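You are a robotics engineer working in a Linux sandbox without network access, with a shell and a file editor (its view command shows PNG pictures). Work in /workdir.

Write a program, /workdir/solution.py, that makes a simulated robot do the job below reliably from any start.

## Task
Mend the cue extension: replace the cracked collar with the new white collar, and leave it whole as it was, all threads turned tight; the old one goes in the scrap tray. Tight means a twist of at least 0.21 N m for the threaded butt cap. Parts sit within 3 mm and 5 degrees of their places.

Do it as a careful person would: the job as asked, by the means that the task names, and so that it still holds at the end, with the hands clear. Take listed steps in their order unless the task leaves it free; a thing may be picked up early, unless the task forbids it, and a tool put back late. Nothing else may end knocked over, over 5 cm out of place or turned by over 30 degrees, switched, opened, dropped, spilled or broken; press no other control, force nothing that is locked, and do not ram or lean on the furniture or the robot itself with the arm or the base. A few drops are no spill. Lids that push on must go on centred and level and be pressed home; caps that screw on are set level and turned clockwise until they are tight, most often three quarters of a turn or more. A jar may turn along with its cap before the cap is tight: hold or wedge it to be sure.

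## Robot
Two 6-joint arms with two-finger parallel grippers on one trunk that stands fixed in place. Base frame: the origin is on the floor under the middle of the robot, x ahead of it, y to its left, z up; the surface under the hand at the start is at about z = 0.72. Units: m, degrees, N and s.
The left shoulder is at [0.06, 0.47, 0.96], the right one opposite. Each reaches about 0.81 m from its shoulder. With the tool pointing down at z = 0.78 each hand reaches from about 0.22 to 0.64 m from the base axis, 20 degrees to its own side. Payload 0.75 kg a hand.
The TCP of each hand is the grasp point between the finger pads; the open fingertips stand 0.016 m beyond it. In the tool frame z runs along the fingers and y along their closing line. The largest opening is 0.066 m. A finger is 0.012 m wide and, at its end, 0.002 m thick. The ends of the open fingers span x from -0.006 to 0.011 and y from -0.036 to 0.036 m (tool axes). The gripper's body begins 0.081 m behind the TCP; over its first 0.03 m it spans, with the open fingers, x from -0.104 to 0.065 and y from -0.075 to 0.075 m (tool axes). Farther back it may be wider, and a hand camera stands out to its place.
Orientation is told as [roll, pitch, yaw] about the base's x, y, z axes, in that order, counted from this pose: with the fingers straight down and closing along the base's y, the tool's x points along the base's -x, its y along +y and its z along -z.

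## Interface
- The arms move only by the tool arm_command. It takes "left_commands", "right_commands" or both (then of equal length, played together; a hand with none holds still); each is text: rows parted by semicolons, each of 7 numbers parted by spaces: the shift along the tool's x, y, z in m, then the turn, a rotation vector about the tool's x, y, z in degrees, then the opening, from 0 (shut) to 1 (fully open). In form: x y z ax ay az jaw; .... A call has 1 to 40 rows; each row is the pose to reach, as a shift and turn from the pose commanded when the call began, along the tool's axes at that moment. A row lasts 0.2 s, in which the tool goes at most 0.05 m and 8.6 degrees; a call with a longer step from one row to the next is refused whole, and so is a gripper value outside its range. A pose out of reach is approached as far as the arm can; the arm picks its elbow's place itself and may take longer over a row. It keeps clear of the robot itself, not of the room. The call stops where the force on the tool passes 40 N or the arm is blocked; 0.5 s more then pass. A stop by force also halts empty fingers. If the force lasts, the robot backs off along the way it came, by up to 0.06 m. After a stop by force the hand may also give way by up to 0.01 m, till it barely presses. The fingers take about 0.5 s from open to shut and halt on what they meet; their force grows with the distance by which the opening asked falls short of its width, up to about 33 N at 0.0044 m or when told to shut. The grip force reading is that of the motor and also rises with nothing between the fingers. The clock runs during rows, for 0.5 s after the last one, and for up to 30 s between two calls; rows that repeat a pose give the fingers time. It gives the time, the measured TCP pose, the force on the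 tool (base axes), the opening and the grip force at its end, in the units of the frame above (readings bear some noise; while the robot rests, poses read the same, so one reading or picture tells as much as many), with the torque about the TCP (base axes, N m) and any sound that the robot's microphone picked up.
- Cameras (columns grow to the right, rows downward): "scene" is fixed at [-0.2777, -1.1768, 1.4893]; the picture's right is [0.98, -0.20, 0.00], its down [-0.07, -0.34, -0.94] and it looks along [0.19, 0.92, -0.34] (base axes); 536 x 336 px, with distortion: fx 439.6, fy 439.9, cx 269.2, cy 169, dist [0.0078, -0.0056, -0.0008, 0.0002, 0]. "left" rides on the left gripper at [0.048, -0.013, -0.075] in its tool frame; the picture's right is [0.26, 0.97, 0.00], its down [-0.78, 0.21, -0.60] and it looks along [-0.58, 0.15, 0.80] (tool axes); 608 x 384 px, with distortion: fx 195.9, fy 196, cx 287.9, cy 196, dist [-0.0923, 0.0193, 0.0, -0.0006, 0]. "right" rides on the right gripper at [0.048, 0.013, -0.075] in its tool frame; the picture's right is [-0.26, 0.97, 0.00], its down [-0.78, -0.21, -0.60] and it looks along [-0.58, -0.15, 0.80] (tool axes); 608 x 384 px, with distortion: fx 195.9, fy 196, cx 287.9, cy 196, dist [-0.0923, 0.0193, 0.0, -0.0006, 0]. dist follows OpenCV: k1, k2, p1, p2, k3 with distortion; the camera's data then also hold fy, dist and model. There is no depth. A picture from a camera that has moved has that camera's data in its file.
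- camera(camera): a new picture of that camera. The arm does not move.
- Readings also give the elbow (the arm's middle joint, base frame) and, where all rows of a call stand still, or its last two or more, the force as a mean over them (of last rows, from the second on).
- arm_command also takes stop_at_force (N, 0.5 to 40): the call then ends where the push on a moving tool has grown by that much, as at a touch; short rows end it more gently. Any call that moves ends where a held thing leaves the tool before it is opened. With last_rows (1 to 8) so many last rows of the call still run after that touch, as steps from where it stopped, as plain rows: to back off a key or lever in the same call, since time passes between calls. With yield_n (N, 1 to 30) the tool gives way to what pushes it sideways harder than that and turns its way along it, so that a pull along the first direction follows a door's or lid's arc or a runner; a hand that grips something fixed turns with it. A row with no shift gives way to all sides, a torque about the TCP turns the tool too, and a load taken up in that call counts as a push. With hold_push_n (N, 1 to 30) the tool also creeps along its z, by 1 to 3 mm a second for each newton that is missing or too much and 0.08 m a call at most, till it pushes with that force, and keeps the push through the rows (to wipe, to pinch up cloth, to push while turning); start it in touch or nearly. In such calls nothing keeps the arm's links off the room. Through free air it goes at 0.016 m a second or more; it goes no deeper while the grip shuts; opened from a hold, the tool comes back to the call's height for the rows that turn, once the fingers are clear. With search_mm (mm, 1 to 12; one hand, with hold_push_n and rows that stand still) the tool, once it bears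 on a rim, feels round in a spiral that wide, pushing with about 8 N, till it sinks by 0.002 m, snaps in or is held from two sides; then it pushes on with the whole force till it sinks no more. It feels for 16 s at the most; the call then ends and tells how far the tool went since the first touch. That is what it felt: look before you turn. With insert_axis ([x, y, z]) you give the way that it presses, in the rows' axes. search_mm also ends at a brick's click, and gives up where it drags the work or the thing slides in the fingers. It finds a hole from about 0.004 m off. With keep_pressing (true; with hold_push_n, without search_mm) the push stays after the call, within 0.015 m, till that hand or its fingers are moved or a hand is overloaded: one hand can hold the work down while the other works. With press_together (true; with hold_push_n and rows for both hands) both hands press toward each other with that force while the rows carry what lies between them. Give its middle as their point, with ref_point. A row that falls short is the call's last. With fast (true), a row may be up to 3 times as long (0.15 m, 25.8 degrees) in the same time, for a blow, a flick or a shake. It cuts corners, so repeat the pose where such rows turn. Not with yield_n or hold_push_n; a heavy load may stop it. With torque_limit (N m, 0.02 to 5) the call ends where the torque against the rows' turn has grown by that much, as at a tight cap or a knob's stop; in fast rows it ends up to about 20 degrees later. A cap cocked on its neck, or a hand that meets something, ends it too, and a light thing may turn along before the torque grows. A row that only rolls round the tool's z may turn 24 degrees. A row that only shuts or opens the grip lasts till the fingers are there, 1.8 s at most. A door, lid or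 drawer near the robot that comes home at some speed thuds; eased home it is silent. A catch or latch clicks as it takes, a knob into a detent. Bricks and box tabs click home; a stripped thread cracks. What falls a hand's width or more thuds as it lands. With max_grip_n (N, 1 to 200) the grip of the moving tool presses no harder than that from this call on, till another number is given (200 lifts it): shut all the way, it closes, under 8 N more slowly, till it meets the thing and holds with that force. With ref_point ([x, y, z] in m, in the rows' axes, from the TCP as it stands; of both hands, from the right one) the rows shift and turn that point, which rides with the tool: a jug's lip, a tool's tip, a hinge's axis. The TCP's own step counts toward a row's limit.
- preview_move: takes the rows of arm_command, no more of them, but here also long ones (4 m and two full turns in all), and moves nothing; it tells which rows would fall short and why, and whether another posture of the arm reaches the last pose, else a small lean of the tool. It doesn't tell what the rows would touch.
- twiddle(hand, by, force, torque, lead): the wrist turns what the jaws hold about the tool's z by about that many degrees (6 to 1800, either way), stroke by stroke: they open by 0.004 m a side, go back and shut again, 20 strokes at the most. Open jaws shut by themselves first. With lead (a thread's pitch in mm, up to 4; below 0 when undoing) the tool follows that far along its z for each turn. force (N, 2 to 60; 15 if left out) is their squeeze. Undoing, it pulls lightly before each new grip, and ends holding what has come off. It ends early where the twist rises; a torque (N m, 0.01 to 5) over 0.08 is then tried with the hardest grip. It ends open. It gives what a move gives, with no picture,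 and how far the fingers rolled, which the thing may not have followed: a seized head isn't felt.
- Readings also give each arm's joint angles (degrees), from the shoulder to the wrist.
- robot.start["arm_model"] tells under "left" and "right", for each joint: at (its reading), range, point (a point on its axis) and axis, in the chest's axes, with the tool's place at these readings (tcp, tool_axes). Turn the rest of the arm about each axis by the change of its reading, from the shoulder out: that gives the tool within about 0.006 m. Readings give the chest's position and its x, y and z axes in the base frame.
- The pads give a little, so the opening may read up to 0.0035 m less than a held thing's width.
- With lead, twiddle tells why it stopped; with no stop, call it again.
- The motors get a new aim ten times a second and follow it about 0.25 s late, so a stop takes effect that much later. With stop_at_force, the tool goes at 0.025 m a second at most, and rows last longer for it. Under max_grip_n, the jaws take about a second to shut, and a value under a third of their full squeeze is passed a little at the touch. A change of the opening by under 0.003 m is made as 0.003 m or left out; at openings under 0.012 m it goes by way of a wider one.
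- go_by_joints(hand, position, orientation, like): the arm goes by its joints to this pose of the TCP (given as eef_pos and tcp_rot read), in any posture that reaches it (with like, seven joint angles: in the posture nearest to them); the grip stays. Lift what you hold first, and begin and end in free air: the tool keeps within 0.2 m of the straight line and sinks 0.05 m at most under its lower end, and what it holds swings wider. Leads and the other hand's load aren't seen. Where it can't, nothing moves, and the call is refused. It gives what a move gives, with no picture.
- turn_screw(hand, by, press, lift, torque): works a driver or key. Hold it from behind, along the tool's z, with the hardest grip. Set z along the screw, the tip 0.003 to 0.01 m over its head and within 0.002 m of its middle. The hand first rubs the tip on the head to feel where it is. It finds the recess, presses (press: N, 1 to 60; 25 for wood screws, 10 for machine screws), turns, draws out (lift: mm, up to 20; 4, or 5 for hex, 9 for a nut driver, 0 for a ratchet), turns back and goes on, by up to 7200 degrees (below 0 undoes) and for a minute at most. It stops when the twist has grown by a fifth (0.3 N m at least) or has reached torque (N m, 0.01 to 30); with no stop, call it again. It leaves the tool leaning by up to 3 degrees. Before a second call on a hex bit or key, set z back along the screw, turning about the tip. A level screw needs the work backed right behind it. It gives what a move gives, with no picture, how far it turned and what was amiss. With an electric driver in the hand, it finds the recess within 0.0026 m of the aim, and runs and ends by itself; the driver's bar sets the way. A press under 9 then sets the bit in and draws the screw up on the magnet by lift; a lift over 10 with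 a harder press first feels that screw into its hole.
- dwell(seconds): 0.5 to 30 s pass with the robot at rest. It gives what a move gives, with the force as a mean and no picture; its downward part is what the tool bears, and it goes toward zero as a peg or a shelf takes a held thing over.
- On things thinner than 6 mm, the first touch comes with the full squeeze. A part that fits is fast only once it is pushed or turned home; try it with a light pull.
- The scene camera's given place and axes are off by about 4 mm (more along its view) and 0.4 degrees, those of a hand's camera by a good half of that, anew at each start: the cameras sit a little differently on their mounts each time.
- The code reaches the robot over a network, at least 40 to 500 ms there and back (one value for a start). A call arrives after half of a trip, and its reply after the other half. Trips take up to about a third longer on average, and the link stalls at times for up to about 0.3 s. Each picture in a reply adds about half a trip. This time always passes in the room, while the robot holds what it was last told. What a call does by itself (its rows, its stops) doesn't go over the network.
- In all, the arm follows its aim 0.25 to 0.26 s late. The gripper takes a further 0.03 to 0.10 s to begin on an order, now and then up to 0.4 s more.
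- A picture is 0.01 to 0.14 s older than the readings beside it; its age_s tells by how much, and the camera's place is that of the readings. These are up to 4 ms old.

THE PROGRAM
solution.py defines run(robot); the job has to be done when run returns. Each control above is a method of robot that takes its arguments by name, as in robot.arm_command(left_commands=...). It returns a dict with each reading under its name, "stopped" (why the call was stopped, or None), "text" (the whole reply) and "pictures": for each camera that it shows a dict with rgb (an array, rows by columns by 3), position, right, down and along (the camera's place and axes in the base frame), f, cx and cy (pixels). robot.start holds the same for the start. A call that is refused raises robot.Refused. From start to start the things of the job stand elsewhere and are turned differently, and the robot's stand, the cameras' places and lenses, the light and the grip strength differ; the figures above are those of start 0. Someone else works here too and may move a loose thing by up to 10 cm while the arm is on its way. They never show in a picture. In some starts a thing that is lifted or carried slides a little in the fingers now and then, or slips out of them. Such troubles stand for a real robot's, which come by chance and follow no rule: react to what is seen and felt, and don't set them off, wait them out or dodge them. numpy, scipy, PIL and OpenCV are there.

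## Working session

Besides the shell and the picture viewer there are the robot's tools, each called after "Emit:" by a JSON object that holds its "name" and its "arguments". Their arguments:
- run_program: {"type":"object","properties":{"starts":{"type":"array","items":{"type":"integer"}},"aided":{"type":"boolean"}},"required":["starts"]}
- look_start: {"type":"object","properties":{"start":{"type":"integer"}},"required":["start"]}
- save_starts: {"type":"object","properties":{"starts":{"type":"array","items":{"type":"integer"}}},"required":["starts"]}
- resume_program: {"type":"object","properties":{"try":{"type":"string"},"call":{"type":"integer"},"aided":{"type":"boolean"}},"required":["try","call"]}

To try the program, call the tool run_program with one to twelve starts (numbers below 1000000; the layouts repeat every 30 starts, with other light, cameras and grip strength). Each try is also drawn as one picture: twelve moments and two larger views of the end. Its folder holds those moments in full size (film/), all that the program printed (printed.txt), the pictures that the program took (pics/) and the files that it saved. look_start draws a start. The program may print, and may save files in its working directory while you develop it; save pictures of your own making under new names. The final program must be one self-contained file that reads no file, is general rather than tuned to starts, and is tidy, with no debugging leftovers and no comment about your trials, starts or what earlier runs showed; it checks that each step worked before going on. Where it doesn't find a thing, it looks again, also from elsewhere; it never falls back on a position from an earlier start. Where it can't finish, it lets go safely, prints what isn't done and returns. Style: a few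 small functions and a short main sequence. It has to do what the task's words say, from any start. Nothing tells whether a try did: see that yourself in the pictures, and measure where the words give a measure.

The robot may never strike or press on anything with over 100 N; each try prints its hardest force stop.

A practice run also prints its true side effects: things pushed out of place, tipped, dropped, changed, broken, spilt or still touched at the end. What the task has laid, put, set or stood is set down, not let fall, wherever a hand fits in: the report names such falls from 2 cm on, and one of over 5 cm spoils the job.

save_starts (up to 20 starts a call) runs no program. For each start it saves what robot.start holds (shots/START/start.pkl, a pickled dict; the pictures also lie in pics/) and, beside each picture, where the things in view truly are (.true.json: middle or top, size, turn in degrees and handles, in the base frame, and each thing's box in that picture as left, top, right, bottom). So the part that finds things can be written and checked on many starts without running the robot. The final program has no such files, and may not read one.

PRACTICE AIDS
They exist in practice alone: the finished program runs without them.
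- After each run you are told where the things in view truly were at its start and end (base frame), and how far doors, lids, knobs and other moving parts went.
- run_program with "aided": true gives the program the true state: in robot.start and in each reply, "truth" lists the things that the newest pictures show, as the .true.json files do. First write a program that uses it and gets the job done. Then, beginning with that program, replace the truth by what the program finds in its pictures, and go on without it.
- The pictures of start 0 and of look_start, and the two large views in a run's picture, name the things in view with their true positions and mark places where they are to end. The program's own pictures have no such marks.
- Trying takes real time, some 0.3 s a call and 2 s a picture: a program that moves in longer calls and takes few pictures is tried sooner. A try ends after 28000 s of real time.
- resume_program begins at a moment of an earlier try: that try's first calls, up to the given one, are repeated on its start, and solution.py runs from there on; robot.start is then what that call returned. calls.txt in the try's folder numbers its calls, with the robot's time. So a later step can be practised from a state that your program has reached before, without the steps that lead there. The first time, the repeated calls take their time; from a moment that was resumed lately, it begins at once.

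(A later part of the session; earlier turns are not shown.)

```bash
cd /workdir; cat src/c_job.py; cat src/z_dev.py
```

```text
# ---------------------------------------------------------------- the job

PAD = np.array([0.0038, 0, 0.016])  # middle of the fingertips, in the tool's axes
ROLL_AXIS = np.array([0, 0, 0.016])
HAND_BOXES = np.array([[[-5, -34, 6], [11, 34, 16]],
                       [[-9, -38, -4], [13, 38, 6]],
                       [[-16, -52, -24], [20, 52, -4]],
                       [[-22, -69, -81], [28, 69, -24]],
                       [[25, -35, -110], [68, 35, -60]],
                       [[-32, -75, -300], [35, 75, -81]],
                       [[-108, -30, -200], [0, 30, -100]]]) / 1000
LOOKOUTS = np.array([[x, y, 0] for x in (0.42, 0.28, 0.53) for y in (0.1, -0.1, 0.28, -0.28)])
TIGHT = 0.33  # N m


def lattice(*axes):
    return np.stack(np.meshgrid(*axes), -1).reshape(-1, 3)


def span(half, step):
    return np.linspace(-half, half, 2 * round(half / step) + 1)


def clearance(p, R, points):
    """Least distance of the points from the open hand."""
    local = ((points - p) @ R)[:, None]
    outside = np.maximum(HAND_BOXES[:, 0] - local, local - HAND_BOXES[:, 1])
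    return (np.linalg.norm(np.maximum(outside, 0), axis=2) + np.minimum(outside.max(2), 0)).min()


class Job:
    def __init__(self, robot):
        self.arms = [Arm(robot, side) for side in ("left", "right")]
        self.arm = self.main = self.vise = self.tray = self.held = None
        self.stack = {OLD_COLLAR, *UPPER_PARTS}  # the parts that haven't been touched yet
        self.places, self.fast = {}, set()
        self.lean, self.offset = 0.0, PAD  # how the part lies in the hand

    # ------------------------------------------------------------ getting about

    def rod(self, height):
        return self.vise[1] + height * UP

    def on_rod(self, place):
        return apart(place, self.rod(0)) < 0.005 and place[2] > 0.03

    def in_tray(self, place):
        return (np.abs((place - self.tray[1]) @ self.tray[0])[:2] < TRAY_HALF - 0.01).all()

    def held_place(self):
        p, R = self.arm.pose()
        return p + R @ self.offset

    def carrying(self, place, R=None):
        """The tool pose that has the held part level at this place."""
        R = hand_axes(self.arm.facing(place), self.lean) if R is None else R
        return place - R @ self.offset, R

    def above(self, p, R):
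        lowest = (R @ (self.offset if self.held else PAD))[2]
        return np.r_[p[:2], max(p[2], CLEAR - lowest)], R

    def rise(self, step=0.03):
        p, R = self.arm.pose()
        if self.above(p, R)[0][2] > p[2] + 0.008:
            self.arm.move(self.above(p, R), step=step)
        if abs(np.degrees(self.arm.q[5])) > 110:
            self.arm.roll(0)

    def travel(self, p, R):
        self.rise()
        over = self.above(p, R)
        self.arm.move(over)
        if over[0][2] > p[2] + 0.002:
            self.arm.move((p, R), step=0.02)

    def rest(self):
        if self.arm:
            p = np.array([0.26, 0.33 * self.arm.sign, 0.33])
            self.travel(p, hand_axes(self.arm.facing(p)))
        self.arm = None

    def use(self, arm):
        if arm is not self.arm:
            self.rest()
            self.arm = arm
        if self.vise and not arm.ready:
            self.calibrate()

    def nearest_arm(self, point):
        return min(self.arms, key=lambda arm: apart(arm.shoulder(), point))

    def hover(self, point, height=0.195):
        """Go where the camera sees the point clear of the fingers."""
        yaw = self.arm.facing(point)
        for lean in [self.lean] if self.held else [10, 20, 30]:
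            back = height * (np.tan(np.radians(lean)) - 0.18) * spokes(np.array(yaw))
            p, R = point * FLAT + height * UP - back, hand_axes(yaw, lean)
            if self.arm.reaches(p, R):
                break
        self.travel(*self.above(p, R))

    # ------------------------------------------------------------ looking

    def look(self, at_vise=False):
        """Take a picture and correct the arm's readings by the vise, if that is in it."""
        view = self.arm.look()
        R, p, share, information = view.fit(vise_shape(self.stack), *self.vise, 0.01, 2)
        if share < 0.4 and at_vise:
            found = find_vise(view, self.stack, self.rod(0))
            if not found:
                raise Mishap("the vise is not in view")
            R, p, information = found
            R = R if R[:, 0] @ self.vise[0][:, 0] > 0 else R * [-1, -1, 1]
        if share >= 0.4 or at_vise:
            lasting = INLAY in self.stack or not self.arm.ready
            self.arm.correct(view, (R, p), self.vise, information, lasting)
        return view

    def set_vise(self, view):
        found = find_vise(view, self.stack)
        if found:
            R, p, _ = found
            away = R[:, 0] * np.sign(R[:, 0] @ p)
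            self.vise = turn(UP * np.radians(bearing(away))), p * FLAT
        return found

    def calibrate(self):
        """Measure where the camera sits and how the readings err, from round the vise."""
        arm, lens_found = self.arm, False
        toward = arm.facing(self.rod(0))
        distance = min(apart(arm.shoulder(), self.rod(0)) - 0.04, 0.5)
        for index, aside in enumerate((0, 8, -8)):
            point = arm.shoulder() * FLAT + distance * spokes(np.array(toward + aside))
            self.hover(point, 0.25 - 0.02 * index)
            lens_found = lens_found or arm.find_lens()
            if arm is self.main and index == 0:
                self.set_vise(arm.look())
            self.look(at_vise=True)
        arm.ready = True

    def survey(self):
        """Find the vise, choose the arm that works at it, and find the tray and the new collar."""
        for arm in self.arms:
            self.use(arm)
        for point in LOOKOUTS:
            self.use(self.nearest_arm(point))
            self.hover(point, 0.3)
            if self.set_vise(self.arm.look()):
                break
        else:
            raise GiveUp("the vise was not found")
        self.main = self.nearest_arm(self.rod(0))
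        self.use(self.main)
        self.places = {part: self.rod(part.seat) for part in self.stack}
        self.find(NEW_COLLAR)
        self.find_tray()
        return True

    def views(self, near):
        """Pictures from over a place, then from ever farther round it."""
        for index, point in enumerate([near, *LOOKOUTS[np.argsort(apart(LOOKOUTS, near))]]):
            yield self.look_at(point, 0.27 if index else 0.195)

    def look_at(self, point, height=0.195):
        if not self.held:
            able = [arm for arm in (self.arm, self.main) if arm and arm.ready
                    and apart(arm.shoulder(), point) < 0.72]
            self.use(self.main if self.on_rod(point) else (able + [self.nearest_arm(point)])[0])
        self.hover(point, height)
        return self.look(at_vise=self.on_rod(point))

    def find_tray(self):
        for view in self.views(self.tray[1] if self.tray else self.rod(0)):
            found = view.boxes(ORANGE, TRAY_HALF, 0.014)
            if found:
                self.tray = found[0]
                return
        raise GiveUp("the scrap tray was not found")

    def spot(self, view, part):
        """Where the part stands in this view, on the rod or on the table, or None."""
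        table = view.plane(part.height) - part.height * UP
        local = (table - self.vise[1]) @ self.vise[0]
        table = table[(local[:, 0] < 0.2) & (apart(table, self.rod(0)) > 0.028)]
        for other, place in self.places.items():
            if other is not part and other.colour in (part.colour, YELLOW, CREAM):
                table = table[apart(table, place) > 0.015]
        heights = np.arange(part.seat - 0.003, ROD_TOP + 0.002, 0.001)
        places = np.vstack([table, self.rod(0) + lattice(*[span(0.0014, 0.0007)] * 2, heights)])
        score = view.likeness(part, places)
        best = np.argmax(score - 0.5 * apart(places, self.places.get(part, self.rod(0))))
        _, place, share, _ = view.fit(part_shape(part), LEVEL, places[best], 0.002, 0.01, (3, 2, 2))
        return place if score[best] > 0.55 and share > 0.5 else None

    def find(self, part):
        """Look for the part where it should be, then elsewhere; a find is checked from above."""
        expected = self.places.get(part, self.rod(0))
        for index, view in enumerate(self.views(expected)):
            place = self.spot(view, part)
            if place is not None and (index or apart(place, expected) > 0.03):
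                second = self.spot(self.look_at(place), part)
                place = second if second is not None and apart(second, place) < 0.025 else None
            if place is not None:
                self.places[part] = place
                return place
        raise GiveUp("the %s was not found" % part.name)

    def measure(self, part):
        """The part's place, from close by."""
        place = self.places[part]
        view = self.look(at_vise=self.on_rod(place))
        places = place + lattice(span(0.006, 0.0005), span(0.006, 0.0005), span(0.006, 0.003))
        if self.on_rod(place):
            places = self.rod(place[2]) + lattice(*[span(0.0015, 0.0005)] * 2, span(0.006, 0.0005))
        score = view.likeness(part, places)
        _, place, share, _ = view.fit(part_shape(part), LEVEL, places[score.argmax()],
                                      0.002, 0.01, (3, 2, 2, 2))
        if score.max() < 0.4 or share < 0.45:
            raise Mishap("the %s is not where it was" % part.name)
        self.places[part] = place
        return place

    def check_hold(self, view):
        """Measure how the part lies in the fingers, as it may have slid or tipped."""
        part, (p, R) = self.held, self.arm.pose()
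        middle = part.bite + 0.003
        best = 0
        for tip in (0, -8, 8, -16, 16, -24, 24):
            axes = R @ hand_axes(0, self.lean + tip).T
            grip = self.offset + middle * (hand_axes(0, self.lean) - hand_axes(0, self.lean + tip))[2]
            places = p + (grip + lattice(span(0.007, 0.0005), 0, span(0.007, 0.0005))) @ R.T
            score = view.likeness(part, places, axes) - np.linalg.norm(places - p - R @ grip, axis=1) * 15
            if score.max() > best + (0.08 if tip else 0):
                best, found = score.max(), (axes, places[score.argmax()], tip)
        if best < 0.3:
            raise Mishap("the %s lies askew in the fingers" % part.name)
        axes, place, _, _ = view.fit(part_shape(part), *found[:2], 0.001,
                                     3 if found[2] else 0.01, (3, 2, 2, 2))
        up = R.T @ axes[:, 2]
        self.offset, self.lean = R.T @ (place - p), np.degrees(np.arctan2(-up[0], -up[2]))

    # ------------------------------------------------------------ planning

    def obstacles(self, but):
        """Points on the vise, the rod, the tray's rim and the other parts."""
        vise = [lattice(span(0.04, 0.008), span(0.06, 0.008), 0.01),
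                lattice(span(0.022, 0.007), span(0.038, 0.008), [0.025, 0.04]),
                lattice(span(0.024, 0.008), [-0.05, -0.06, -0.07], 0.032),
                lattice([-0.004, 0.004], [-0.004, 0.004], np.linspace(0.04, ROD_TOP, 16))]
        rim = lattice(span(TRAY_HALF[0], 0.005), span(TRAY_HALF[1], 0.005), 0.025)
        rim = rim[(np.abs(rim[:, :2]) > TRAY_HALF - 0.006).any(1)]
        parts = [place + part.radius * spokes(np.arange(0, 360, 30)) + part.height * UP
                 for part, place in self.places.items() if part is not but]
        return np.vstack([np.vstack(vise) @ self.vise[0].T + self.vise[1],
                          rim @ self.tray[0].T + self.tray[1], *parts])

    def approach(self, arm, lean, part, place):
        """Tool axes with which the hand gets at the part at this place, or None."""
        tips, yaw = place + part.bite * UP, arm.facing(place)
        if self.on_rod(place):
            R = hand_axes(yaw, lean)
            suits = arm is self.main and lean in part.leans
            return R if suits and arm.reaches(tips - R @ PAD, R) else None
        points, best, best_score = self.obstacles(part), None, -np.inf
        for aside in sorted(range(-105, 106, 15), key=abs):
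            R = hand_axes(yaw + aside, lean)
            p = tips - R @ PAD
            if arm.reaches(p, R) and arm.reaches(p + 0.04 * UP, R):
                room = clearance(p, R, points)
                score = min(room, 0.01) - abs(aside) * 4e-5
                if room > 0.001 and score > best_score:
                    best, best_score = R, score
                if room > 0.01:
                    break
        return best

    def tray_place(self, arm, lean):
        """A place in the tray and tool axes with which this arm lays the collar there, or None."""
        for back in (0, 0.008, 0.016):
            place = self.tray[1] + 0.004 * UP - back * spokes(np.array(arm.facing(self.tray[1])))
            R = self.approach(arm, lean, OLD_COLLAR, place)
            if R is not None:
                return place, R
        return None

    def finishers(self, part):
        """The arms and leans that can bring the part to its last place."""
        if part is not OLD_COLLAR:
            return [(self.main, lean) for lean in part.leans]
        return [(arm, lean) for lean in (10, *part.leans) for arm in self.arms
                if self.tray_place(arm, lean)]

    # ------------------------------------------------------------ handling

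    def take(self, part):
        """Lift the part from where it stands; true if it can go to its last place as it is held."""
        place, finishers = self.places[part], self.finishers(part)
        for arm, lean in finishers + [(arm, lean) for lean in (10, 0, 22, 34) for arm in self.arms]:
            R = self.approach(arm, lean, part, place)
            if R is not None:
                break
        else:
            raise GiveUp("no hand can get at the %s" % part.name)
        if arm is not self.arm:
            self.use(arm)
            self.hover(place)
            self.find(part)
        if part is CAP and self.on_rod(place):
            self.unscrew()
        else:
            self.grasp(part, R)
        self.lean = lean
        if self.on_rod(place):
            self.rise(step=0.008)
        else:
            p, R = arm.pose()
            arm.move((p + 0.03 * UP, R), step=0.01)
        self.check_hold(self.look())
        return (arm, lean) in finishers

    def grasp(self, part, R, pad=PAD):
        """Come down round the part, measuring it on the way, and shut the fingers."""
        arm = self.arm

        def pose(lift=0.0):
            place = self.places[part]
            if part in self.stack:
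                place = self.rod(part.seat - 0.0005)
            return place + (part.bite + lift) * UP - R @ pad, R

        if arm.jaw != OPEN:
            arm.open()
        if np.linalg.norm(arm.pose()[0] - pose()[0]) > 0.015:
            self.travel(*pose(part.height - part.bite + 0.012))
            self.measure(part)
            arm.move(pose(), step=0.01)
        self.measure(part)
        arm.settle(*pose())
        self.stack.discard(part)
        self.fast.discard(part)
        p, axes = arm.pose()
        self.offset = axes.T @ (pose()[0] + R @ pad - part.bite * UP - p) * [1, 0, 1]
        arm.shut()
        self.held = part
        if arm.width > 2 * part.radius + 0.004:
            self.release()
            raise Mishap("the fingers shut on more than the %s" % part.name)

    def release(self):
        self.places[self.held] = self.held_place()
        self.held = None
        self.arm.open()

    def set_down(self, place, R):
        self.travel(*self.carrying(place + 0.025 * UP, R))
        self.arm.lower_until_touch(*self.carrying(place, R))
        self.release()

    def park(self):
        """Set the held part on bare table, where it can be taken again for its last place."""
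        part, arm, finishers = self.held, self.arm, self.finishers(self.held)
        spots = GRID[::3, ::3].reshape(-1, 3)
        keep = (apart(spots, self.rod(0)) > 0.125) & (apart(spots, self.tray[1]) > 0.11)
        keep &= ((spots - self.rod(0)) @ self.vise[0][:, 0] < 0.06) & (spots[:, 0] > 0.24)
        for other, place in self.places.items():
            keep &= (other is part) | (apart(spots, place) > 0.065)
        order = np.argsort(apart(spots, self.rod(0)) + 0.5 * apart(spots, self.main.shoulder()))

        def first(allowed):
            for spot in spots[order][allowed[order]]:
                if (arm.reaches(*self.carrying(spot))
                        and any(self.approach(*way, part, spot) is not None for way in finishers)
                        and (R := self.approach(arm, self.lean, part, spot)) is not None):
                    return spot, R
            return None

        while wanted := first(keep):
            view = self.look_at(wanted[0])
            self.check_hold(view)
            if bare := first(keep & (view.room()[::3, ::3].ravel() > 0.038)):
                return self.set_down(*bare)
            keep &= apart(spots, wanted[0]) > 0.04
        raise GiveUp("there is no room for the %s" % part.name)

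    def lay_in_tray(self):
        self.find_tray()
        self.check_hold(self.look())
        target = self.tray_place(self.arm, self.lean)
        if target:
            self.set_down(*target)
        else:
            self.park()

    def slide_on(self):
        """Bring the held part over the rod's end and down to where it rests."""
        part, arm = self.held, self.arm
        self.travel(*self.carrying(self.rod(CLEAR)))
        self.places[part] = self.rod(part.seat)
        for gap in (0.008, 0.003):
            self.check_hold(self.look(at_vise=True))
            arm.settle(*self.carrying(self.rod(ROD_TOP + gap)), across=0.0005, upright=0.002)
        arm.move(self.carrying(self.rod(ROD_TOP - 0.008)), step=0.003, pressing=True)
        if self.held_place()[2] > ROD_TOP - 0.003:
            arm.send([[0] * 6] * 3, hold_push_n=8, search_mm=5, insert_axis=list(-arm.pose()[1][2]))
        if self.held_place()[2] > ROD_TOP - 0.002:
            raise Mishap("the %s missed the rod" % part.name)
        if part is BUMPER:
            return self.press_home()
        # the palm, 0.097 behind the fingertips, must stay over the rod's end
        lowest = ROD_TOP - 0.094 / np.cos(np.radians(self.lean)) - part.bite
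        rest = max(part.seat + (0.004 if part is CAP else -0.001), lowest)
        arm.move(self.carrying(self.rod(rest)), step=0.008, pressing=True)
        self.release()

    def press_home(self):
        for depth in (0.004, 0.008, 0.012):
            self.arm.move(self.carrying(self.rod(BUMPER.seat - depth)), step=0.002, pressing=True)
        self.release()
        if self.measure(BUMPER)[2] < BUMPER.seat + 0.0015:
            self.fast.add(BUMPER)

    def grasp_cap(self, wrist):
        """Take the cap on the wrist's axis, with the wrist rolled to that angle."""
        arm = self.arm
        if self.held:
            self.release()
        else:
            self.travel(self.rod(CAP.seat + 0.024), hand_axes(arm.facing(self.rod(0))))
        if arm.jaw != OPEN:
            arm.open()
        arm.roll(wrist)
        self.lean = 0
        self.grasp(CAP, hand_axes(bearing(-arm.pose()[1][:, 0])), ROLL_AXIS)

    def unscrew(self):
        """Undo the cap stroke by stroke until it follows a light pull."""
        for _ in range(10):
            self.grasp_cap(-ROLL_END)
            self.arm.roll(ROLL_END)
            p, R = self.arm.pose()
            self.arm.move((p + 0.009 * UP, R), step=0.004, pressing=True)
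            if self.arm.pose()[0][2] > p[2] + 0.003:
                return
        raise GiveUp("the butt cap does not come off")

    def screw_down(self):
        """Run the cap down its thread, then tighten it in small steps."""
        arm = self.arm
        for _ in range(9):
            self.grasp_cap(ROLL_END)
            p, R = arm.pose()
            arm.move((p - 0.002 * UP, R), pressing=True)
            if arm.roll(-ROLL_END, step=8, torque_limit=0.1):
                while arm.twist < TIGHT and np.degrees(arm.q[5]) > -ROLL_END:
                    arm.roll(np.degrees(arm.q[5]) - 2)
                if arm.twist >= TIGHT:
                    self.release()
                    self.fast.add(CAP)
                    return
        raise Mishap("the butt cap does not get tight")

    def recover(self):
        """Empty the hand after a mishap: leave a part on the rod, or else set it down."""
        if self.held and self.arm.holding:
            place = self.held_place()
            if apart(place, self.rod(0)) < 0.01 and place[2] < ROD_TOP - 0.002:
                self.release()
            else:
                self.park()
        elif self.held:
            self.release()
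        elif self.arm and self.arm.jaw < OPEN:
            self.arm.open()

    # ------------------------------------------------------------ steps
    # Each looks first, and returns true only when it sees that its work is done.

    def take_off(self, part):
        if not self.on_rod(self.find(part)):
            return True
        self.take(part)
        self.park()
        return False

    def scrap(self, part):
        place = self.find(part)
        self.find_tray()
        if self.in_tray(place):
            return True
        if self.take(part):
            self.lay_in_tray()
        else:
            self.park()
        return False

    def put_on(self, part):
        place = self.find(part)
        if self.on_rod(place):
            if place[2] < part.seat + 0.006 and (part in self.fast or part not in (CAP, BUMPER)):
                return True
            if part is CAP and place[2] < part.seat + 0.012:
                self.screw_down()
                return False
        if self.take(part):
            self.slide_on()
        else:
            self.park()
        return False

    def persist(self, step, *arguments):
        for _ in range(10):
            try:
                self.recover()
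                if step(*arguments):
                    return
            except Mishap as mishap:
                print("Trying again:", mishap)
        raise GiveUp("it failed again and again")

    def finish(self):
        """Let go of anything still held and take the hands away."""
        for action in (self.recover, self.rest):
            try:
                action()
            except (Mishap, GiveUp) as trouble:
                print("While clearing the hands:", trouble)


def run(robot):
    job = Job(robot)
    steps = [("find the things", job.survey)]
    steps += [("take off the " + part.name, job.take_off, part) for part in UPPER_PARTS]
    steps += [("scrap the cracked collar", job.scrap, OLD_COLLAR)]
    steps += [("put on the " + part.name, job.put_on, part)
              for part in (NEW_COLLAR, *reversed(UPPER_PARTS))]
    try:
        while steps:
            job.persist(*steps[0][1:])
            steps.pop(0)
        print("The cue extension is mended.")
    except (GiveUp, robot.Refused) as reason:
        print("Stopped: %s. Not done: %s." % (reason, "; ".join(step[0] for step in steps)))
    job.finish()


# ======== dev wrapper ========
import pickle, os, time
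np.set_printoptions(precision=2,suppress=True,linewidth=200)
LOG=[]; REPLAY=None
class Logged:
    def __init__(s,robot):
        s.r=robot; s.Refused=robot.Refused; s.old=[]
        if REPLAY:
            s.old=pickle.load(open('/workdir/runs/%s/log.pkl'%REPLAY[0],'rb'))[:REPLAY[1]+1]
        s.start=s.old[0][2] if s.old else robot.start; LOG.append(('start',{},s.start))
    def __getattr__(s,name):
        def call(**k):
            if len(LOG)<len(s.old):
                assert s.old[len(LOG)][0]==name,('replay differs',len(LOG)); out=s.old[len(LOG)][2]
            else: out=getattr(s.r,name)(**k)
            LOG.append((name,k,out))
            if out.get('stopped') or 'search_mm' in k: print('  #%d STOP'%(len(LOG)-1),out.get('stopped'),out['text'][out['text'].find('chest axes')+70:][:400].replace('\n',' | ') if 'search_mm' in k else '')
            return out
        return call
def _truth(part):
    key={'butt cap':'cap','blue ring':'blue','brass weight':'brass','red sleeve':'sleeve','silver ring':'silver'}.get(part.name,part.name)
    r=[t for t in (LOG[-1][2].get('truth') or []) if key in t['name']]
    return ' TRUE %s t%s'%(np.array(r[0]['centre'])*1e3-[0,0,720+part.height*500],r[0]['tilt']) if r else ''
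def _hook(cls,name,before=None,after=None):
    f=getattr(cls,name)
    def g(s,*a,**k):
        m=before(s,*a,**k) if before else None
        r=f(s,*a,**k)
        if after: after(s,r,m,*a,**k)
        return r
    setattr(cls,name,g)
def P(*a): print('#%d'%(len(LOG)-1),*a)
def _est(s,v):
    p,R=s.pose(); LOG[-1][2]['est']=dict(p=p,R=R,lens=s.lens,lens_R=s.lens_axes,width=s.width)
_hook(Arm,'look',after=lambda s,r,m:_est(s,r))
_hook(Arm,'correct',before=lambda s,*a:s.pose(),after=lambda s,r,m,v,*a:(_est(s,v),LOG[-1][2].update(jump=((s.pose()[0]-m[0])*1e3,np.degrees(turn_of(s.pose()[1]@m[1].T)))),np.linalg.norm(s.pose()[0]-m[0])>.002 and P('  jump',*LOG[-1][2]['jump'])))
_hook(Arm,'find_lens',after=lambda s,r,m:P('lens',s.side,r,s.lens*1e3))
_hook(Arm,'settle',before=lambda s,*a,**k:len(LOG),after=lambda s,r,m,p,R,**k:P('  settle x%d'%(len(LOG)-m),(s.pose()[0]-p)*1e3))
_hook(Arm,'move',after=lambda s,r,m,*a,**k:(k.get('pressing') or np.linalg.norm(s.pose()[0]-a[-1][0])>.008) and P('  press' if k.get('pressing') else '  FAR','z %.1f'%(s.pose()[0][2]*1e3),(s.pose()[0]-a[-1][0])*1e3,'F',s.push))
_hook(Arm,'shut',after=lambda s,r,m:P('  shut',s.width))
_hook(Arm,'roll',after=lambda s,r,m,to,**k:s.holding and P('  roll %.0f q6 %.1f T %.2f'%(to,np.degrees(s.q[5]),s.twist),r))
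for _n in ('take_off','scrap','put_on'): _hook(Job,_n,before=lambda s,part,_n=_n:P(_n.upper(),part.name))
for _n in ('park','lay_in_tray','slide_on','screw_down','unscrew','calibrate'): _hook(Job,_n,before=lambda s,_n=_n:P(_n,s.arm.side,'lean %.1f'%s.lean))
_hook(Job,'set_vise',after=lambda s,r,m,v:P('vise',r and (s.vise[1]*1e3,bearing(s.vise[0][:,0]))))
_hook(Job,'find_tray',after=lambda s,r,m:P(' tray',s.tray[1]*1e3,bearing(s.tray[0][:,0]).round()))
_S=[0,0]
_hook(View,'likeness',after=lambda s,r,m,*a:_S.__setitem__(0,r.max()))
_hook(View,'fit',after=lambda s,r,m,*a:_S.__setitem__(1,r[2]))
_hook(Job,'spot',after=lambda s,r,m,v,part:P(' spot',None if r is None else r*1e3,'%.2f %.2f'%tuple(_S),_truth(part)))
_hook(Job,'measure',after=lambda s,r,m,part:P(' measure',r*1e3,'%.2f %.2f'%tuple(_S),_truth(part)))
_hook(Job,'check_hold',after=lambda s,r,m,v:P(' hold',s.offset*1e3,'lean %.1f'%s.lean,'%.2f'%_S[1],'at',s.held_place()*1e3,_truth(s.held)))
_hook(Job,'grasp',after=lambda s,r,m,part,R,*a:P(' grasped',s.offset*1e3,'q',np.degrees(s.arm.q).round()))
_run=run
def run(robot):
    L=Logged(robot)
    try: _run(L)
    finally: pickle.dump(LOG,open('log.pkl','wb'))
```

```bash
cd /workdir; sed -n 1,330p runs/009_start86/printed.txt | cut -c1-200
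```

```text
#4 vise (array([402.79,  70.74,   0.  ]), np.float64(0.3894233551294006))
#4 calibrate left lean 0.0
#6 lens left True [ 45.08  -9.49 -71.24]
#7 vise (array([410.03,  70.82,  -0.  ]), np.float64(0.6857399614909996))
#8   jump [-6.78  4.86  2.37] [-1.13 -1.52  0.06]
#12   jump [ 1.69 -0.7   1.32] [-0.25  0.25 -0.04]
#14  spot None 0.69 0.39  TRUE [372. 143.   0.] t0
#16  spot [558.16 171.62   1.39] 0.59 0.52  TRUE [372. 143.   0.] t0
#18  spot None 0.59 0.37  TRUE [372. 143.   0.] t0
#20  spot None 0.65 0.25  TRUE [372. 143.   0.] t0
#22  spot [366.28 153.77  -0.52] 1.00 0.91  TRUE [372. 143.   0.] t0
#24  spot [366.85 153.61  -1.33] 1.00 0.75  TRUE [372. 143.   0.] t0
#26  tray [452. -88.   0.] 0.0
#26 TAKE_OFF bumper
#28  spot [409.85  70.97 147.2 ] 1.00 0.95  TRUE [415.  60. 147.] t0
#31  measure [409.9  70.9 147. ] 1.00 0.97  TRUE [415.  60. 147.] t0
#33  measure [409.52  71.17 147.12] 0.94 0.93  TRUE [415.  60. 147.] t0
#35   settle x2 [ 0.25  0.44 -0.62]
#36   shut 0.0267
#36  grasped [ 4.54 -0.   17.66] q [48. 36. 71.  1. 65.  0.]
#38  hold [ 5.52 -0.22 20.08] lean 10.0 0.82 at [409.91  70.29 169.96]  TRUE [415.  59. 171.] t0
#38 park left lean 10.0
#40  hold [ 5.26 -0.2  20.64] lean 10.0 0.80 at [292.74 122.26 180.94]  TRUE [298. 112. 182.] t0
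#44   press z 24.0 [ 0.52  1.39 -0.23] F 3.0
#45   press z 20.5 [0.15 1.17 0.26] F 3.6
#46   press z 20.0 [0.32 0.9  3.76] F 12.5
#48 TAKE_OFF bumper
#51  spot [290.55 120.96   1.86] 1.00 1.00  TRUE [297. 111.   0.] t0
#51 TAKE_OFF butt cap
#53  spot [410.53  70.3  122.44] 0.98 0.79  TRUE [415.  60. 125.] t0
#53 unscrew left lean 10.0
#57   jump [-1.77  1.01  0.57] [-0.8  -0.22 -0.11]
#57  measure [409.71  70.79 123.67] 0.91 0.88  TRUE [415.  60. 125.] t0
#59   settle x2 [-0.08  0.26 -1.14]
#60   shut 0.0307
#60  grasped [-0.26  0.   19.69] q [  48.   45.   58.    0.   79. -160.]
#61   roll 160 q6 159.4 T -0.03 False
#62   press z 145.3 [-0.69  0.2  -8.16] F -22.1
#66  measure [409.38  70.63 124.2 ] 0.95 0.88  TRUE [415.  60. 126.] t0
#69   settle x3 [-0.08 -0.25 -0.89]
#70   shut 0.0297
#70  grasped [-0.06 -0.   19.11] q [  49.   45.   57.   -0.   80. -159.]
#71   roll 160 q6 159.6 T 0.01 False
#72   press z 143.8 [-0.43 -0.01 -9.01] F -16.1
#76  measure [409.92  70.57 125.82] 0.96 0.86  TRUE [415.  60. 127.] t0
#78   settle x2 [ 0.11 -0.33 -0.79]
#79   shut 0.03
#79  grasped [-0.37 -0.   19.21] q [  49.   45.   57.   -0.   80. -160.]
#80   roll 160 q6 159.2 T -0.03 False
#81   press z 147.8 [-0.29  0.47 -7.87] F -22.0
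#85  measure [409.73  70.66 126.93] 0.90 0.84  TRUE [415.  60. 128.] t0
#89   settle x4 [ 0.    0.18 -1.14]
#90   shut 0.0302
#90  grasped [ 0.09  0.   18.86] q [  49.   45.   57.    0.   80. -159.]
#91   roll 160 q6 159.3 T -0.05 False
#92   press z 147.6 [-0.21  0.21 -8.43] F -15.8
#96  measure [410.04  70.6  128.39] 0.90 0.80  TRUE [415.  60. 129.] t0
#99   settle x3 [-0.46 -0.3   0.72]
#100   shut 0.0302
#100  grasped [ 0.23 -0.   20.72] q [  49.   45.   57.    0.   81. -160.]
#101   roll 160 q6 159.3 T -0.04 False
#102   press z 156.5 [ 0.58  0.14 -3.21] F -6.4
#104   roll 0 q6 0.8 T -0.02 False
#105   jump [ 2.02 -0.39 -1.32] [0.77 0.3  0.19]
#105  hold [-1.11  0.01 22.14] lean 0.0 0.84 at [414.01  70.65 172.12]  TRUE [418.  60. 176.] t0
#105 park left lean 0.0
#107  hold [-1.18  0.02 22.29] lean 0.0 0.89 at [330.01 164.39 177.99]  TRUE [334. 155. 179.] t1
#111   press z 24.4 [-0.61 -1.27 -0.87] F 4.1
#112   press z 21.2 [-1.14 -1.67 -0.08] F 8.5
#113   press z 20.7 [-0.85 -1.9   3.45] F 18.3
#115 TAKE_OFF butt cap
#118   jump [-1.56  1.21 -0.54] [-0.13  0.11  0.09]
#118  spot [302.   189.09   0.27] 1.00 0.91  TRUE [309. 179.   0.] t0
#118 TAKE_OFF blue ring
#120  spot [409.78  71.25 114.97] 0.89 0.86  TRUE [415.  60. 115.] t0
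#123  measure [410.11  70.84 113.68] 0.81 0.73  TRUE [415.  60. 115.] t0
#125  measure [410.1   70.85 113.98] 0.80 0.61  TRUE [415.  60. 115.] t0
#132   settle x7 [0.04 0.49 0.16]
#133   shut 0.03
#133  grasped [ 4.08 -0.   19.69] q [48. 38. 74.  0. 60.  0.]
#135  hold [ 2.92  0.09 19.18] lean 10.0 0.88 at [408.58  72.35 174.94]  TRUE [414.  61. 176.] t0
#135 park left lean 10.0
#137  hold [ 2.79 -0.12 19.42] lean 10.0 0.91 at [414.66 204.22 179.2 ]  TRUE [421. 193. 179.] t1
#141   press z 23.7 [0.23 0.48 1.12] F 2.9
#142   press z 19.6 [-0.4   1.11  1.01] F 3.2
#143   press z 19.6 [ 1.72 -0.27  5.02] F 9.5
#145 TAKE_OFF blue ring
#148  spot [414.86 202.3   -1.23] 1.00 1.00  TRUE [421. 191.   0.] t0
#148 TAKE_OFF brass weight
#150  spot [410.02  70.36  98.46] 0.80 0.86  TRUE [415.  60. 101.] t0
#153  measure [409.82  70.76  99.85] 0.83 0.71  TRUE [415.  60. 101.] t0
#155  measure [409.99  70.83  99.91] 0.81 0.73  TRUE [415.  60. 101.] t0
#156   settle x1 [ 0.39  0.36 -0.43]
#157   shut 0.0302
#157  grasped [ 4.45 -0.   20.12] q [48. 39. 74.  0. 58.  0.]
#159  hold [ 4.27 -0.03 19.26] lean 10.0 0.86 at [408.14  72.68 169.72]  TRUE [413.  61. 171.] t0
#159 park left lean 10.0
#161  hold [ 4.2  -0.01 19.49] lean 10.0 0.95 at [350.86 236.25 178.47]  TRUE [358. 226. 179.] t0
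#165   press z 22.5 [ 0.3  -0.44 -0.47] F 3.4
#166   press z 18.7 [-0.12 -0.01 -0.21] F 6.0
#167   press z 17.9 [ 1.52 -1.51  2.93] F 15.4
#169 TAKE_OFF brass weight
#172  spot [355.13 236.28  -3.68] 1.00 0.84  TRUE [362. 226.   0.] t0
#172 TAKE_OFF red sleeve
#174  spot [408.82  71.82  74.42] 0.77 0.71  TRUE [415.  60.  73.] t0
#177  measure [409.96  70.89  71.86] 0.71 0.75  TRUE [415.  60.  73.] t0
#179  measure [410.11  70.86  71.81] 0.74 0.79  TRUE [415.  60.  73.] t0
#183   settle x4 [ 0.3   0.69 -0.18]
#184   shut 0.0297
#184  grasped [ 5.93 -0.   30.36] q [49. 40. 76. -0. 56.  1.]
#186  hold [ 5.11  0.03 30.3 ] lean 10.0 0.86 at [409.59  72.23 176.21]  TRUE [414.  61. 178.] t0
#186 park left lean 10.0
#188  hold [ 5.09 -0.01 30.42] lean 10.0 0.73 at [282.7   45.57 177.16]  TRUE [286.  36. 179.] t0
#192   press z 34.1 [ 0.05 -0.26  0.27] F 3.9
#193   press z 30.1 [ 0.41 -1.16  0.24] F 4.0
#194   press z 28.3 [ 0.51 -1.67  2.42] F 7.8
#196 TAKE_OFF red sleeve
#199  spot [281.1   44.02  -3.49] 1.00 0.95  TRUE [285.  35.   0.] t0
#199 TAKE_OFF silver ring
#201  spot [410.51  70.36  59.34] 0.78 0.77  TRUE [415.  60.  63.] t0
#204  measure [410.07  70.87  61.52] 0.73 0.80  TRUE [415.  60.  63.] t0
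#206  measure [409.58  71.29  62.11] 0.67 0.62  TRUE [415.  60.  63.] t0
#210   settle x4 [0.46 0.06 0.23]
#211   shut 0.03
#211  grasped [ 5.31 -0.   19.41] q [48. 43. 75.  0. 54.  0.]
#213  hold [ 5.76 -0.08 19.62] lean 10.0 0.86 at [408.85  72.57 174.43]  TRUE [414.  61. 175.] t0
#213 park left lean 10.0
#215  hold [ 5.63 -0.12 19.74] lean 10.0 0.89 at [280.88 252.63 179.62]  TRUE [286. 243. 177.] t1
#219   press z 23.4 [ 0.89 -1.47  0.03] F 4.6
#220   press z 21.4 [ 1.76 -1.68  1.97] F 13.6
#222 TAKE_OFF silver ring
#225  spot [282.27 248.37  -5.43] 0.99 0.80  TRUE [289. 239.   0.] t0
#225 SCRAP cracked collar
#227  spot [409.54  71.46  46.98] 0.82 0.88  TRUE [415.  60.  45.] t0
#229  tray [452. -92.   0.] 0.0
#232  measure [408.95  71.34  44.45] 0.77 0.80  TRUE [415.  60.  45.] t0
#234  measure [408.96  71.5   44.45] 0.66 0.79  TRUE [415.  60.  45.] t0
#236   settle x2 [ 0.58 -0.2   0.36]
#237   shut 0.0297
#237  grasped [ 8.5  -0.   23.17] q [48. 38. 90.  0. 32.  0.]
#239  hold [ 9.6  -0.03 23.55] lean 22.0 0.88 at [409.43  71.82 173.51]  TRUE [415.  60. 174.] t0
#239 park left lean 22.0
#241  hold [ 9.59 -0.09 23.52] lean 22.0 0.89 at [296.29  25.38 173.8 ]  TRUE [300.  16. 176.] t0
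#245   press z 27.6 [-0.35  1.41 -0.77] F 3.3
#246   press z 23.4 [-0.4   2.03 -1.  ] F 3.5
#247   press z 22.7 [-0.09  1.17  2.34] F 7.9
#249 SCRAP cracked collar
#252  spot [317.97 -14.67  -5.02] 0.98 0.70  TRUE [321. -23.   0.] t0
#254  tray [456. -92.   0.] 0.0
#255 calibrate right lean 22.0
#256   FAR z 238.4 [ -1.02   0.78 -11.58] F -0.9
#257 lens right True [ 48.78  13.24 -80.01]
#258   jump [-9.07  5.94 -1.27] [ 1.47  2.24 -1.87]
#260   jump [ 1.9  -0.66  0.69] [-0.41  0.31  0.22]
#262   jump [1.16 0.71 1.93] [ 0.05  0.12 -0.05]
#265   jump [ 1.34 -0.15 -1.75] [ 0.06  0.42 -0.15]
#265  spot [317.35 -12.3   -4.93] 0.92 0.73  TRUE [321. -23.   0.] t0
#269  measure [315.37 -14.66   0.88] 0.98 0.84  TRUE [321. -23.   0.] t0
#271   jump [-0.69 -2.31  2.06] [-0.08  0.55 -0.1 ]
#271  measure [314.2  -16.92   2.65] 0.92 0.84  TRUE [321. -23.   0.] t0
#272   settle x1 [-0.22 -0.06 -0.53]
#273   shut 0.03
#273  grasped [ 4.94 -0.   23.38] q [ 60.  44.  85.   0.  39. -20.]
#275  hold [ 4.01 -0.19 23.08] lean 10.0 0.82 at [313.31 -16.27  29.89]  TRUE [320. -23.  28.] t0
#275 lay_in_tray right lean 10.0
#278   jump [-0.65  0.79 -1.82] [ 0.17 -0.94  0.24]
#278  tray [452. -88.   0.] 0.0
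#279  hold [ 4.4   0.01 22.58] lean 10.0 0.75 at [457.01 -92.43 173.97]  TRUE [ 462. -104.  175.] t0
#283   press z 30.3 [ 0.25 -0.95  0.28] F 3.4
#284   press z 26.9 [ 1.1  -0.87  0.89] F 4.9
#285   press z 26.8 [ 2.18 -0.06  4.76] F 5.9
#286   press z 26.8 [3.41 1.27 8.75] F 9.8
#288 SCRAP cracked collar
#291  spot [460.73 -85.46  -3.  ] 0.96 0.75  TRUE [462. -98.   4.] t0
#293  tray [452. -88.   0.] 0.0
#293 PUT_ON white collar
#295   jump [-0.64 -3.37  6.05] [-0.25 -0.04  0.09]
#295  spot [363.69 151.5    3.95] 0.87 0.89  TRUE [372. 143.   0.] t0
#297   FAR z 187.1 [-2.44  3.62 -7.87] F 1.3
#299   jump [-0.46 -0.41 -2.34] [ 0.12  0.08 -0.25]
#299  spot [366.13 153.88  -0.42] 1.00 0.82  TRUE [372. 143.   0.] t0
#302  measure [365.92 154.21  -0.72] 1.00 0.88  TRUE [372. 143.   0.] t0
#304  measure [365.53 154.15  -0.58] 0.98 0.89  TRUE [372. 143.   0.] t0
#305   settle x1 [-0.29 -0.41 -0.19]
#306   shut 0.0307
#306  grasped [ 5.65  0.   26.65] q [ 47.  36. 103.  -5.  33.  20.]
#308  hold [ 5.58 -0.03 26.61] lean 10.0 0.91 at [365.45 154.96  30.16]  TRUE [372. 145.  31.] t0
#308 slide_on left lean 10.0
#311  hold [ 5.65 -0.02 26.38] lean 10.0 0.77 at [410.07  71.35 172.61]  TRUE [415.  60. 173.] t0
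#319   settle x8 [-0.77  0.51 -0.77]
#320  hold [ 5.79 -0.05 26.21] lean 10.0 0.75 at [409.27  71.56 163.3 ]  TRUE [414.  60. 164.] t0
#328   settle x8 [-0.41 -0.33 -1.12]
#329   press z 173.2 [-0.68  0.66 -1.57] F 2.4
#330   press z 81.4 [-0.13  1.52  5.  ] F 14.0
#332 PUT_ON white collar
#335  spot [409.31  71.23  47.53] 0.86 0.91  TRUE [415.  60.  45.] t0
#335 PUT_ON silver ring
#337  spot [283.01 247.84  -8.73] 1.00 0.84  TRUE [289. 239.   0.] t0
#340   jump [ 1.84 -3.53 -0.76] [-0.04 -0.11  0.11]
#340  measure [285.27 245.1   -4.14] 0.93 0.62  TRUE [289. 239.   0.] t0
#342  measure [285.47 244.23  -3.59] 0.93 0.68  TRUE [289. 239.   0.] t0
#342   settle x0 [-0.76  0.24  1.11]
#343   shut 0.0295
#343  grasped [ 3.73  0.   20.18] q [ 43.  24. 132.   1.  15.  -0.]
#345   jump [-1.2   1.93  0.3 ] [ 0.03 -0.02  0.03]
#345  hold [ 6.46 -0.09 16.68] lean 10.0 0.91 at [287.86 248.88  30.35]  TRUE [295. 240.  30.] t0
#345 slide_on left lean 10.0
#347   FAR z 182.9 [ 1.45  2.25 -9.64] F -0.7
#348  hold [ 6.47 -0.02 16.81] lean 10.0 0.86 at [411.98  74.18 165.9 ]  TRUE [417.  62. 167.] t1
#354   settle x6 [0.38 0.17 0.54]
#355  hold [ 6.52 -0.01 16.75] lean 10.0 0.84 at [410.45  71.08 164.68]  TRUE [416.  59. 166.] t0
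#358   settle x3 [-0.41 -0.12  0.67]
#359   press z 164.9 [-0.33 -0.53 -0.78] F 0.3
#360   press z 81.6 [ 1.11 -0.38  1.96] F 8.1
#362 PUT_ON silver ring
#365  spot [410.21  70.96  59.98] 0.82 0.73  TRUE [415.  60.  63.] t0
#365 PUT_ON red sleeve
#367  spot [281.14  43.98  -3.25] 1.00 0.95  TRUE [285.  35.   0.] t0
#370   jump [-1.11 -1.77  2.36] [-0.27 -0.04  0.08]
#370  measure [280.12  43.58  -0.63] 1.00 0.88  TRUE [285.  35.   0.] t0
#372  measure [279.06  43.65  -0.58] 0.95 0.86  TRUE [285.  35.   0.] t0
#379   settle x7 [-0.12  0.64 -0.5 ]
#380   shut 0.0295
#380  grasped [ 5.56 -0.   29.4 ] q [62. 40. 93.  1. 39. -0.]
#382  hold [ 5.87  0.04 28.73] lean 10.0 0.84 at [279.51  46.2   29.06]  TRUE [285.  37.  29.] t0
#382 slide_on left lean 10.0
#385  hold [ 5.92  0.05 28.47] lean 10.0 0.88 at [411.74  71.73 172.97]  TRUE [416.  60. 174.] t0
#393   settle x8 [-1.5   1.81 -3.34]
#394  hold [ 5.91  0.02 28.47] lean 10.0 0.86 at [408.85  72.65 160.73]  TRUE [414.  61. 162.] t0
#402   settle x8 [-0.59 -0.37  0.26]
#403   press z 182.5 [-0.34 -1.18  5.47] F 3.6
  #404 STOP None 
#405   press z 100.4 [ 0.03  0.3  -0.71] F 9.5
#407 PUT_ON red sleeve
#408   FAR z 179.6 [ -3.49   1.3  -11.82] F -5.8
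#410  spot [409.02  71.61  75.32] 0.77 0.79  TRUE [415.  59.  73.] t0
#410 PUT_ON brass weight
#412  spot [355.55 236.02  -4.89] 1.00 0.80  TRUE [362. 226.   0.] t0
#415  measure [353.82 237.38  -0.46] 1.00 0.91  TRUE [362. 226.   0.] t0
#417  measure [353.52 237.67  -0.21] 1.00 0.95  TRUE [362. 226.   0.] t0
#418   settle x1 [-0.2  -0.25 -1.01]
#419   shut 0.0302
#419  grasped [ 4.2   0.   18.96] q [ 41.  30. 117. -13.  26.  45.]
#421  hold [ 3.64 -0.09 19.45] lean 10.0 0.89 at [353.14 237.37  32.  ]  TRUE [362. 225.  31.] t0
#421 slide_on left lean 10.0
#424  hold [ 3.72 -0.09 19.11] lean 10.0 0.80 at [408.    71.86 173.56]  TRUE [413.  60. 174.] t0
#427   settle x3 [0.25 0.38 0.73]
#428  hold [ 3.76 -0.08 19.01] lean 10.0 0.79 at [410.81  71.13 165.37]  TRUE [416.  60. 166.] t0
#436   settle x8 [ 0.1   0.1  -0.43]
#437   press z 173.9 [ 1.97 -1.03  6.52] F 9.5
  #438 STOP stopped in row 3 (left hand): it sank and bears again, or is held from two sides; the commanded pose is now the measured one  | stopped in row 3 (left hand): it sank and bears again, or is
#439   press z 121.0 [0.34 0.38 1.67] F 8.3
#441 PUT_ON brass weight
#444  spot [410.21  70.93  97.9 ] 0.83 0.88  TRUE [415.  60. 101.] t0
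#444 PUT_ON blue ring
#446  spot [414.85 202.07  -2.38] 1.00 0.98  TRUE [421. 191.   0.] t0
#449  measure [413.88 203.34  -1.56] 1.00 0.91  TRUE [421. 191.   0.] t0
#451  measure [413.74 203.75  -1.48] 1.00 0.88  TRUE [421. 191.   0.] t0
#452   settle x1 [ 0.29  0.71 -0.43]
#453   shut 0.0295
#453  grasped [ 4.01 -0.   18.57] q [ 37.  38. 102.   1.  32.  -0.]
#455  hold [ 2.92 -0.04 17.94] lean 10.0 0.88 at [413.95 205.37  27.  ]  TRUE [421. 193.  29.] t0
#455 slide_on left lean 10.0
#458  hold [ 2.95  0.07 17.79] lean 10.0 0.86 at [408.9   70.41 177.36]  TRUE [414.  59. 179.] t1
#463   settle x5 [-0.38 -0.31 -0.24]
#464  hold [ 2.93  0.12 17.91] lean 10.0 0.86 at [409.65  70.65 163.98]  TRUE [414.  59. 165.] t0
#472   settle x8 [-1.41 -0.02  0.56]
#473   press z 167.6 [ 0.52 -1.14  1.42] F 4.5
#474   press z 137.2 [ 1.42 -0.29  5.03] F 11.2
#476 PUT_ON blue ring
#479  spot [409.97  71.51 113.29] 0.88 0.86  TRUE [415.  60. 115.] t0
#479 PUT_ON butt cap
#481  spot [302.   189.17   0.36] 1.00 0.93  TRUE [309. 179.   0.] t0
#484   jump [ 1.43 -2.43 -1.46] [ 0.04 -0.08  0.06]
#484  measure [303.11 188.12  -2.01] 1.00 0.86  TRUE [309. 179.   0.] t0
#486  measure [303.26 187.89  -1.6 ] 1.00 0.89  TRUE [309. 179.   0.] t0
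#488   settle x2 [ 0.12  0.42 -0.29]
#489   shut 0.0302
#489  grasped [ 3.61 -0.   19.7 ] q [ 49.  33. 111.  -0.  38.   1.]
#491  hold [ 2.16  0.09 20.08] lean 0.0 0.86 at [303.12 189.43  28.65]  TRUE [308. 180.  31.] t0
#491 slide_on left lean 0.0
#494  hold [ 2.25  0.09 19.95] lean 0.0 0.86 at [410.41  70.01 171.63]  TRUE [415.  59. 175.] t0
#502   settle x8 [-0.14 -0.76  1.21]
#503  hold [ 2.36  0.09 19.74] lean 0.0 0.80 at [409.39  70.3  166.42]  TRUE [414.  59. 169.] t1
#511   settle x8 [-0.1   0.44 -1.15]
#512   press z 172.3 [ 0.51 -0.45  4.54] F 8.8
#513   press z 153.0 [ 0.81 -0.22  4.25] F 10.4
#515 PUT_ON butt cap
#518  spot [410.19  71.27 128.75] 0.95 0.71  TRUE [415.  60. 130.] t0
#518 screw_down left lean 0.0
#522  measure [409.55  69.37 128.3 ] 0.89 0.75  TRUE [415.  60. 130.] t0
#524   settle x2 [-0.15  0.03 -0.39]
#525   shut 0.0308
#525  grasped [ 0.04 -0.   19.61] q [ 49.  45.  58.   0.  79. 160.]
#526   press z 147.7 [0.09 0.01 2.  ] F 5.1
#527   roll -160 q6 -159.2 T 0.03 False
#531  measure [409.69  69.34 127.31] 0.92 0.88  TRUE [415.  60. 129.] t0
#533   settle x2 [-0.24 -0.39  0.15]
#534   shut 0.0304
#534  grasped [-0.24 -0.   20.15] q [ 49.  45.  58.   0.  79. 159.]
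#535   press z 146.9 [0.15 0.04 1.89] F 12.5
#536   roll -160 q6 -159.3 T 0.05 False
#540  measure [409.4   69.54 125.78] 0.95 0.82  TRUE [415.  60. 128.] t0
#542   settle x2 [ 0.37 -0.66  0.98]
#543   shut 0.0295
#543  grasped [-0.69  0.   20.99] q [ 49.  45.  57.   0.  80. 160.]
#544   press z 147.0 [0.1  0.1  2.02] F 4.2
#545   roll -160 q6 -159.6 T 0.08 False
#549  measure [409.52  69.66 125.  ] 0.94 0.84  TRUE [415.  60. 126.] t0
#552   settle x3 [-0.4   0.29  0.24]
#553   shut 0.0295
#553  grasped [ 0.47 -0.   20.24] q [ 49.  45.  58.   0.  79. 159.]
#554   press z 145.1 [-0.01  0.12  1.93] F 4.1
#555   roll -160 q6 -159.6 T 0.11 False
#559  measure [409.47  69.72 123.5 ] 0.94 0.84  TRUE [415.  60. 125.] t0
#561   settle x2 [ 0.11  0.33 -0.76]
#562   shut 0.0301
#562  grasped [ 0.23  0.   19.24] q [ 49.  45.  58.   0.  79. 160.]
#563   press z 142.6 [ 0.14 -0.05  1.91] F 8.7
  #564 STOP stopped in row 26 (left hand): the torque grew by the amount asked; the commanded pose is now the measured one 
#564   roll -160 q6 -35.7 T -0.25 True
#565   roll -38 q6 -35.6 T 0.07 False
#566   roll -38 q6 -35.7 T 0.38 False
#567 PUT_ON butt cap
#570  spot [410.25  70.91 122.87] 0.95 0.73  TRUE [415.  60. 125.] t0
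#570 PUT_ON bumper
#572  spot [290.79 120.86   0.67] 1.00 1.00  TRUE [297. 111.   0.] t0
#575   jump [-7.33  9.1   8.42] [0.05 0.28 0.59]
#575  measure [288.81 126.04  -3.89] 0.85 0.57  TRUE [297. 111.   0.] t0
  #576 STOP stopped in row 6 (left hand): the force on the tool passed its limit at 42 N (the readings are from after the stop); the commanded pose is now the measured one 
```

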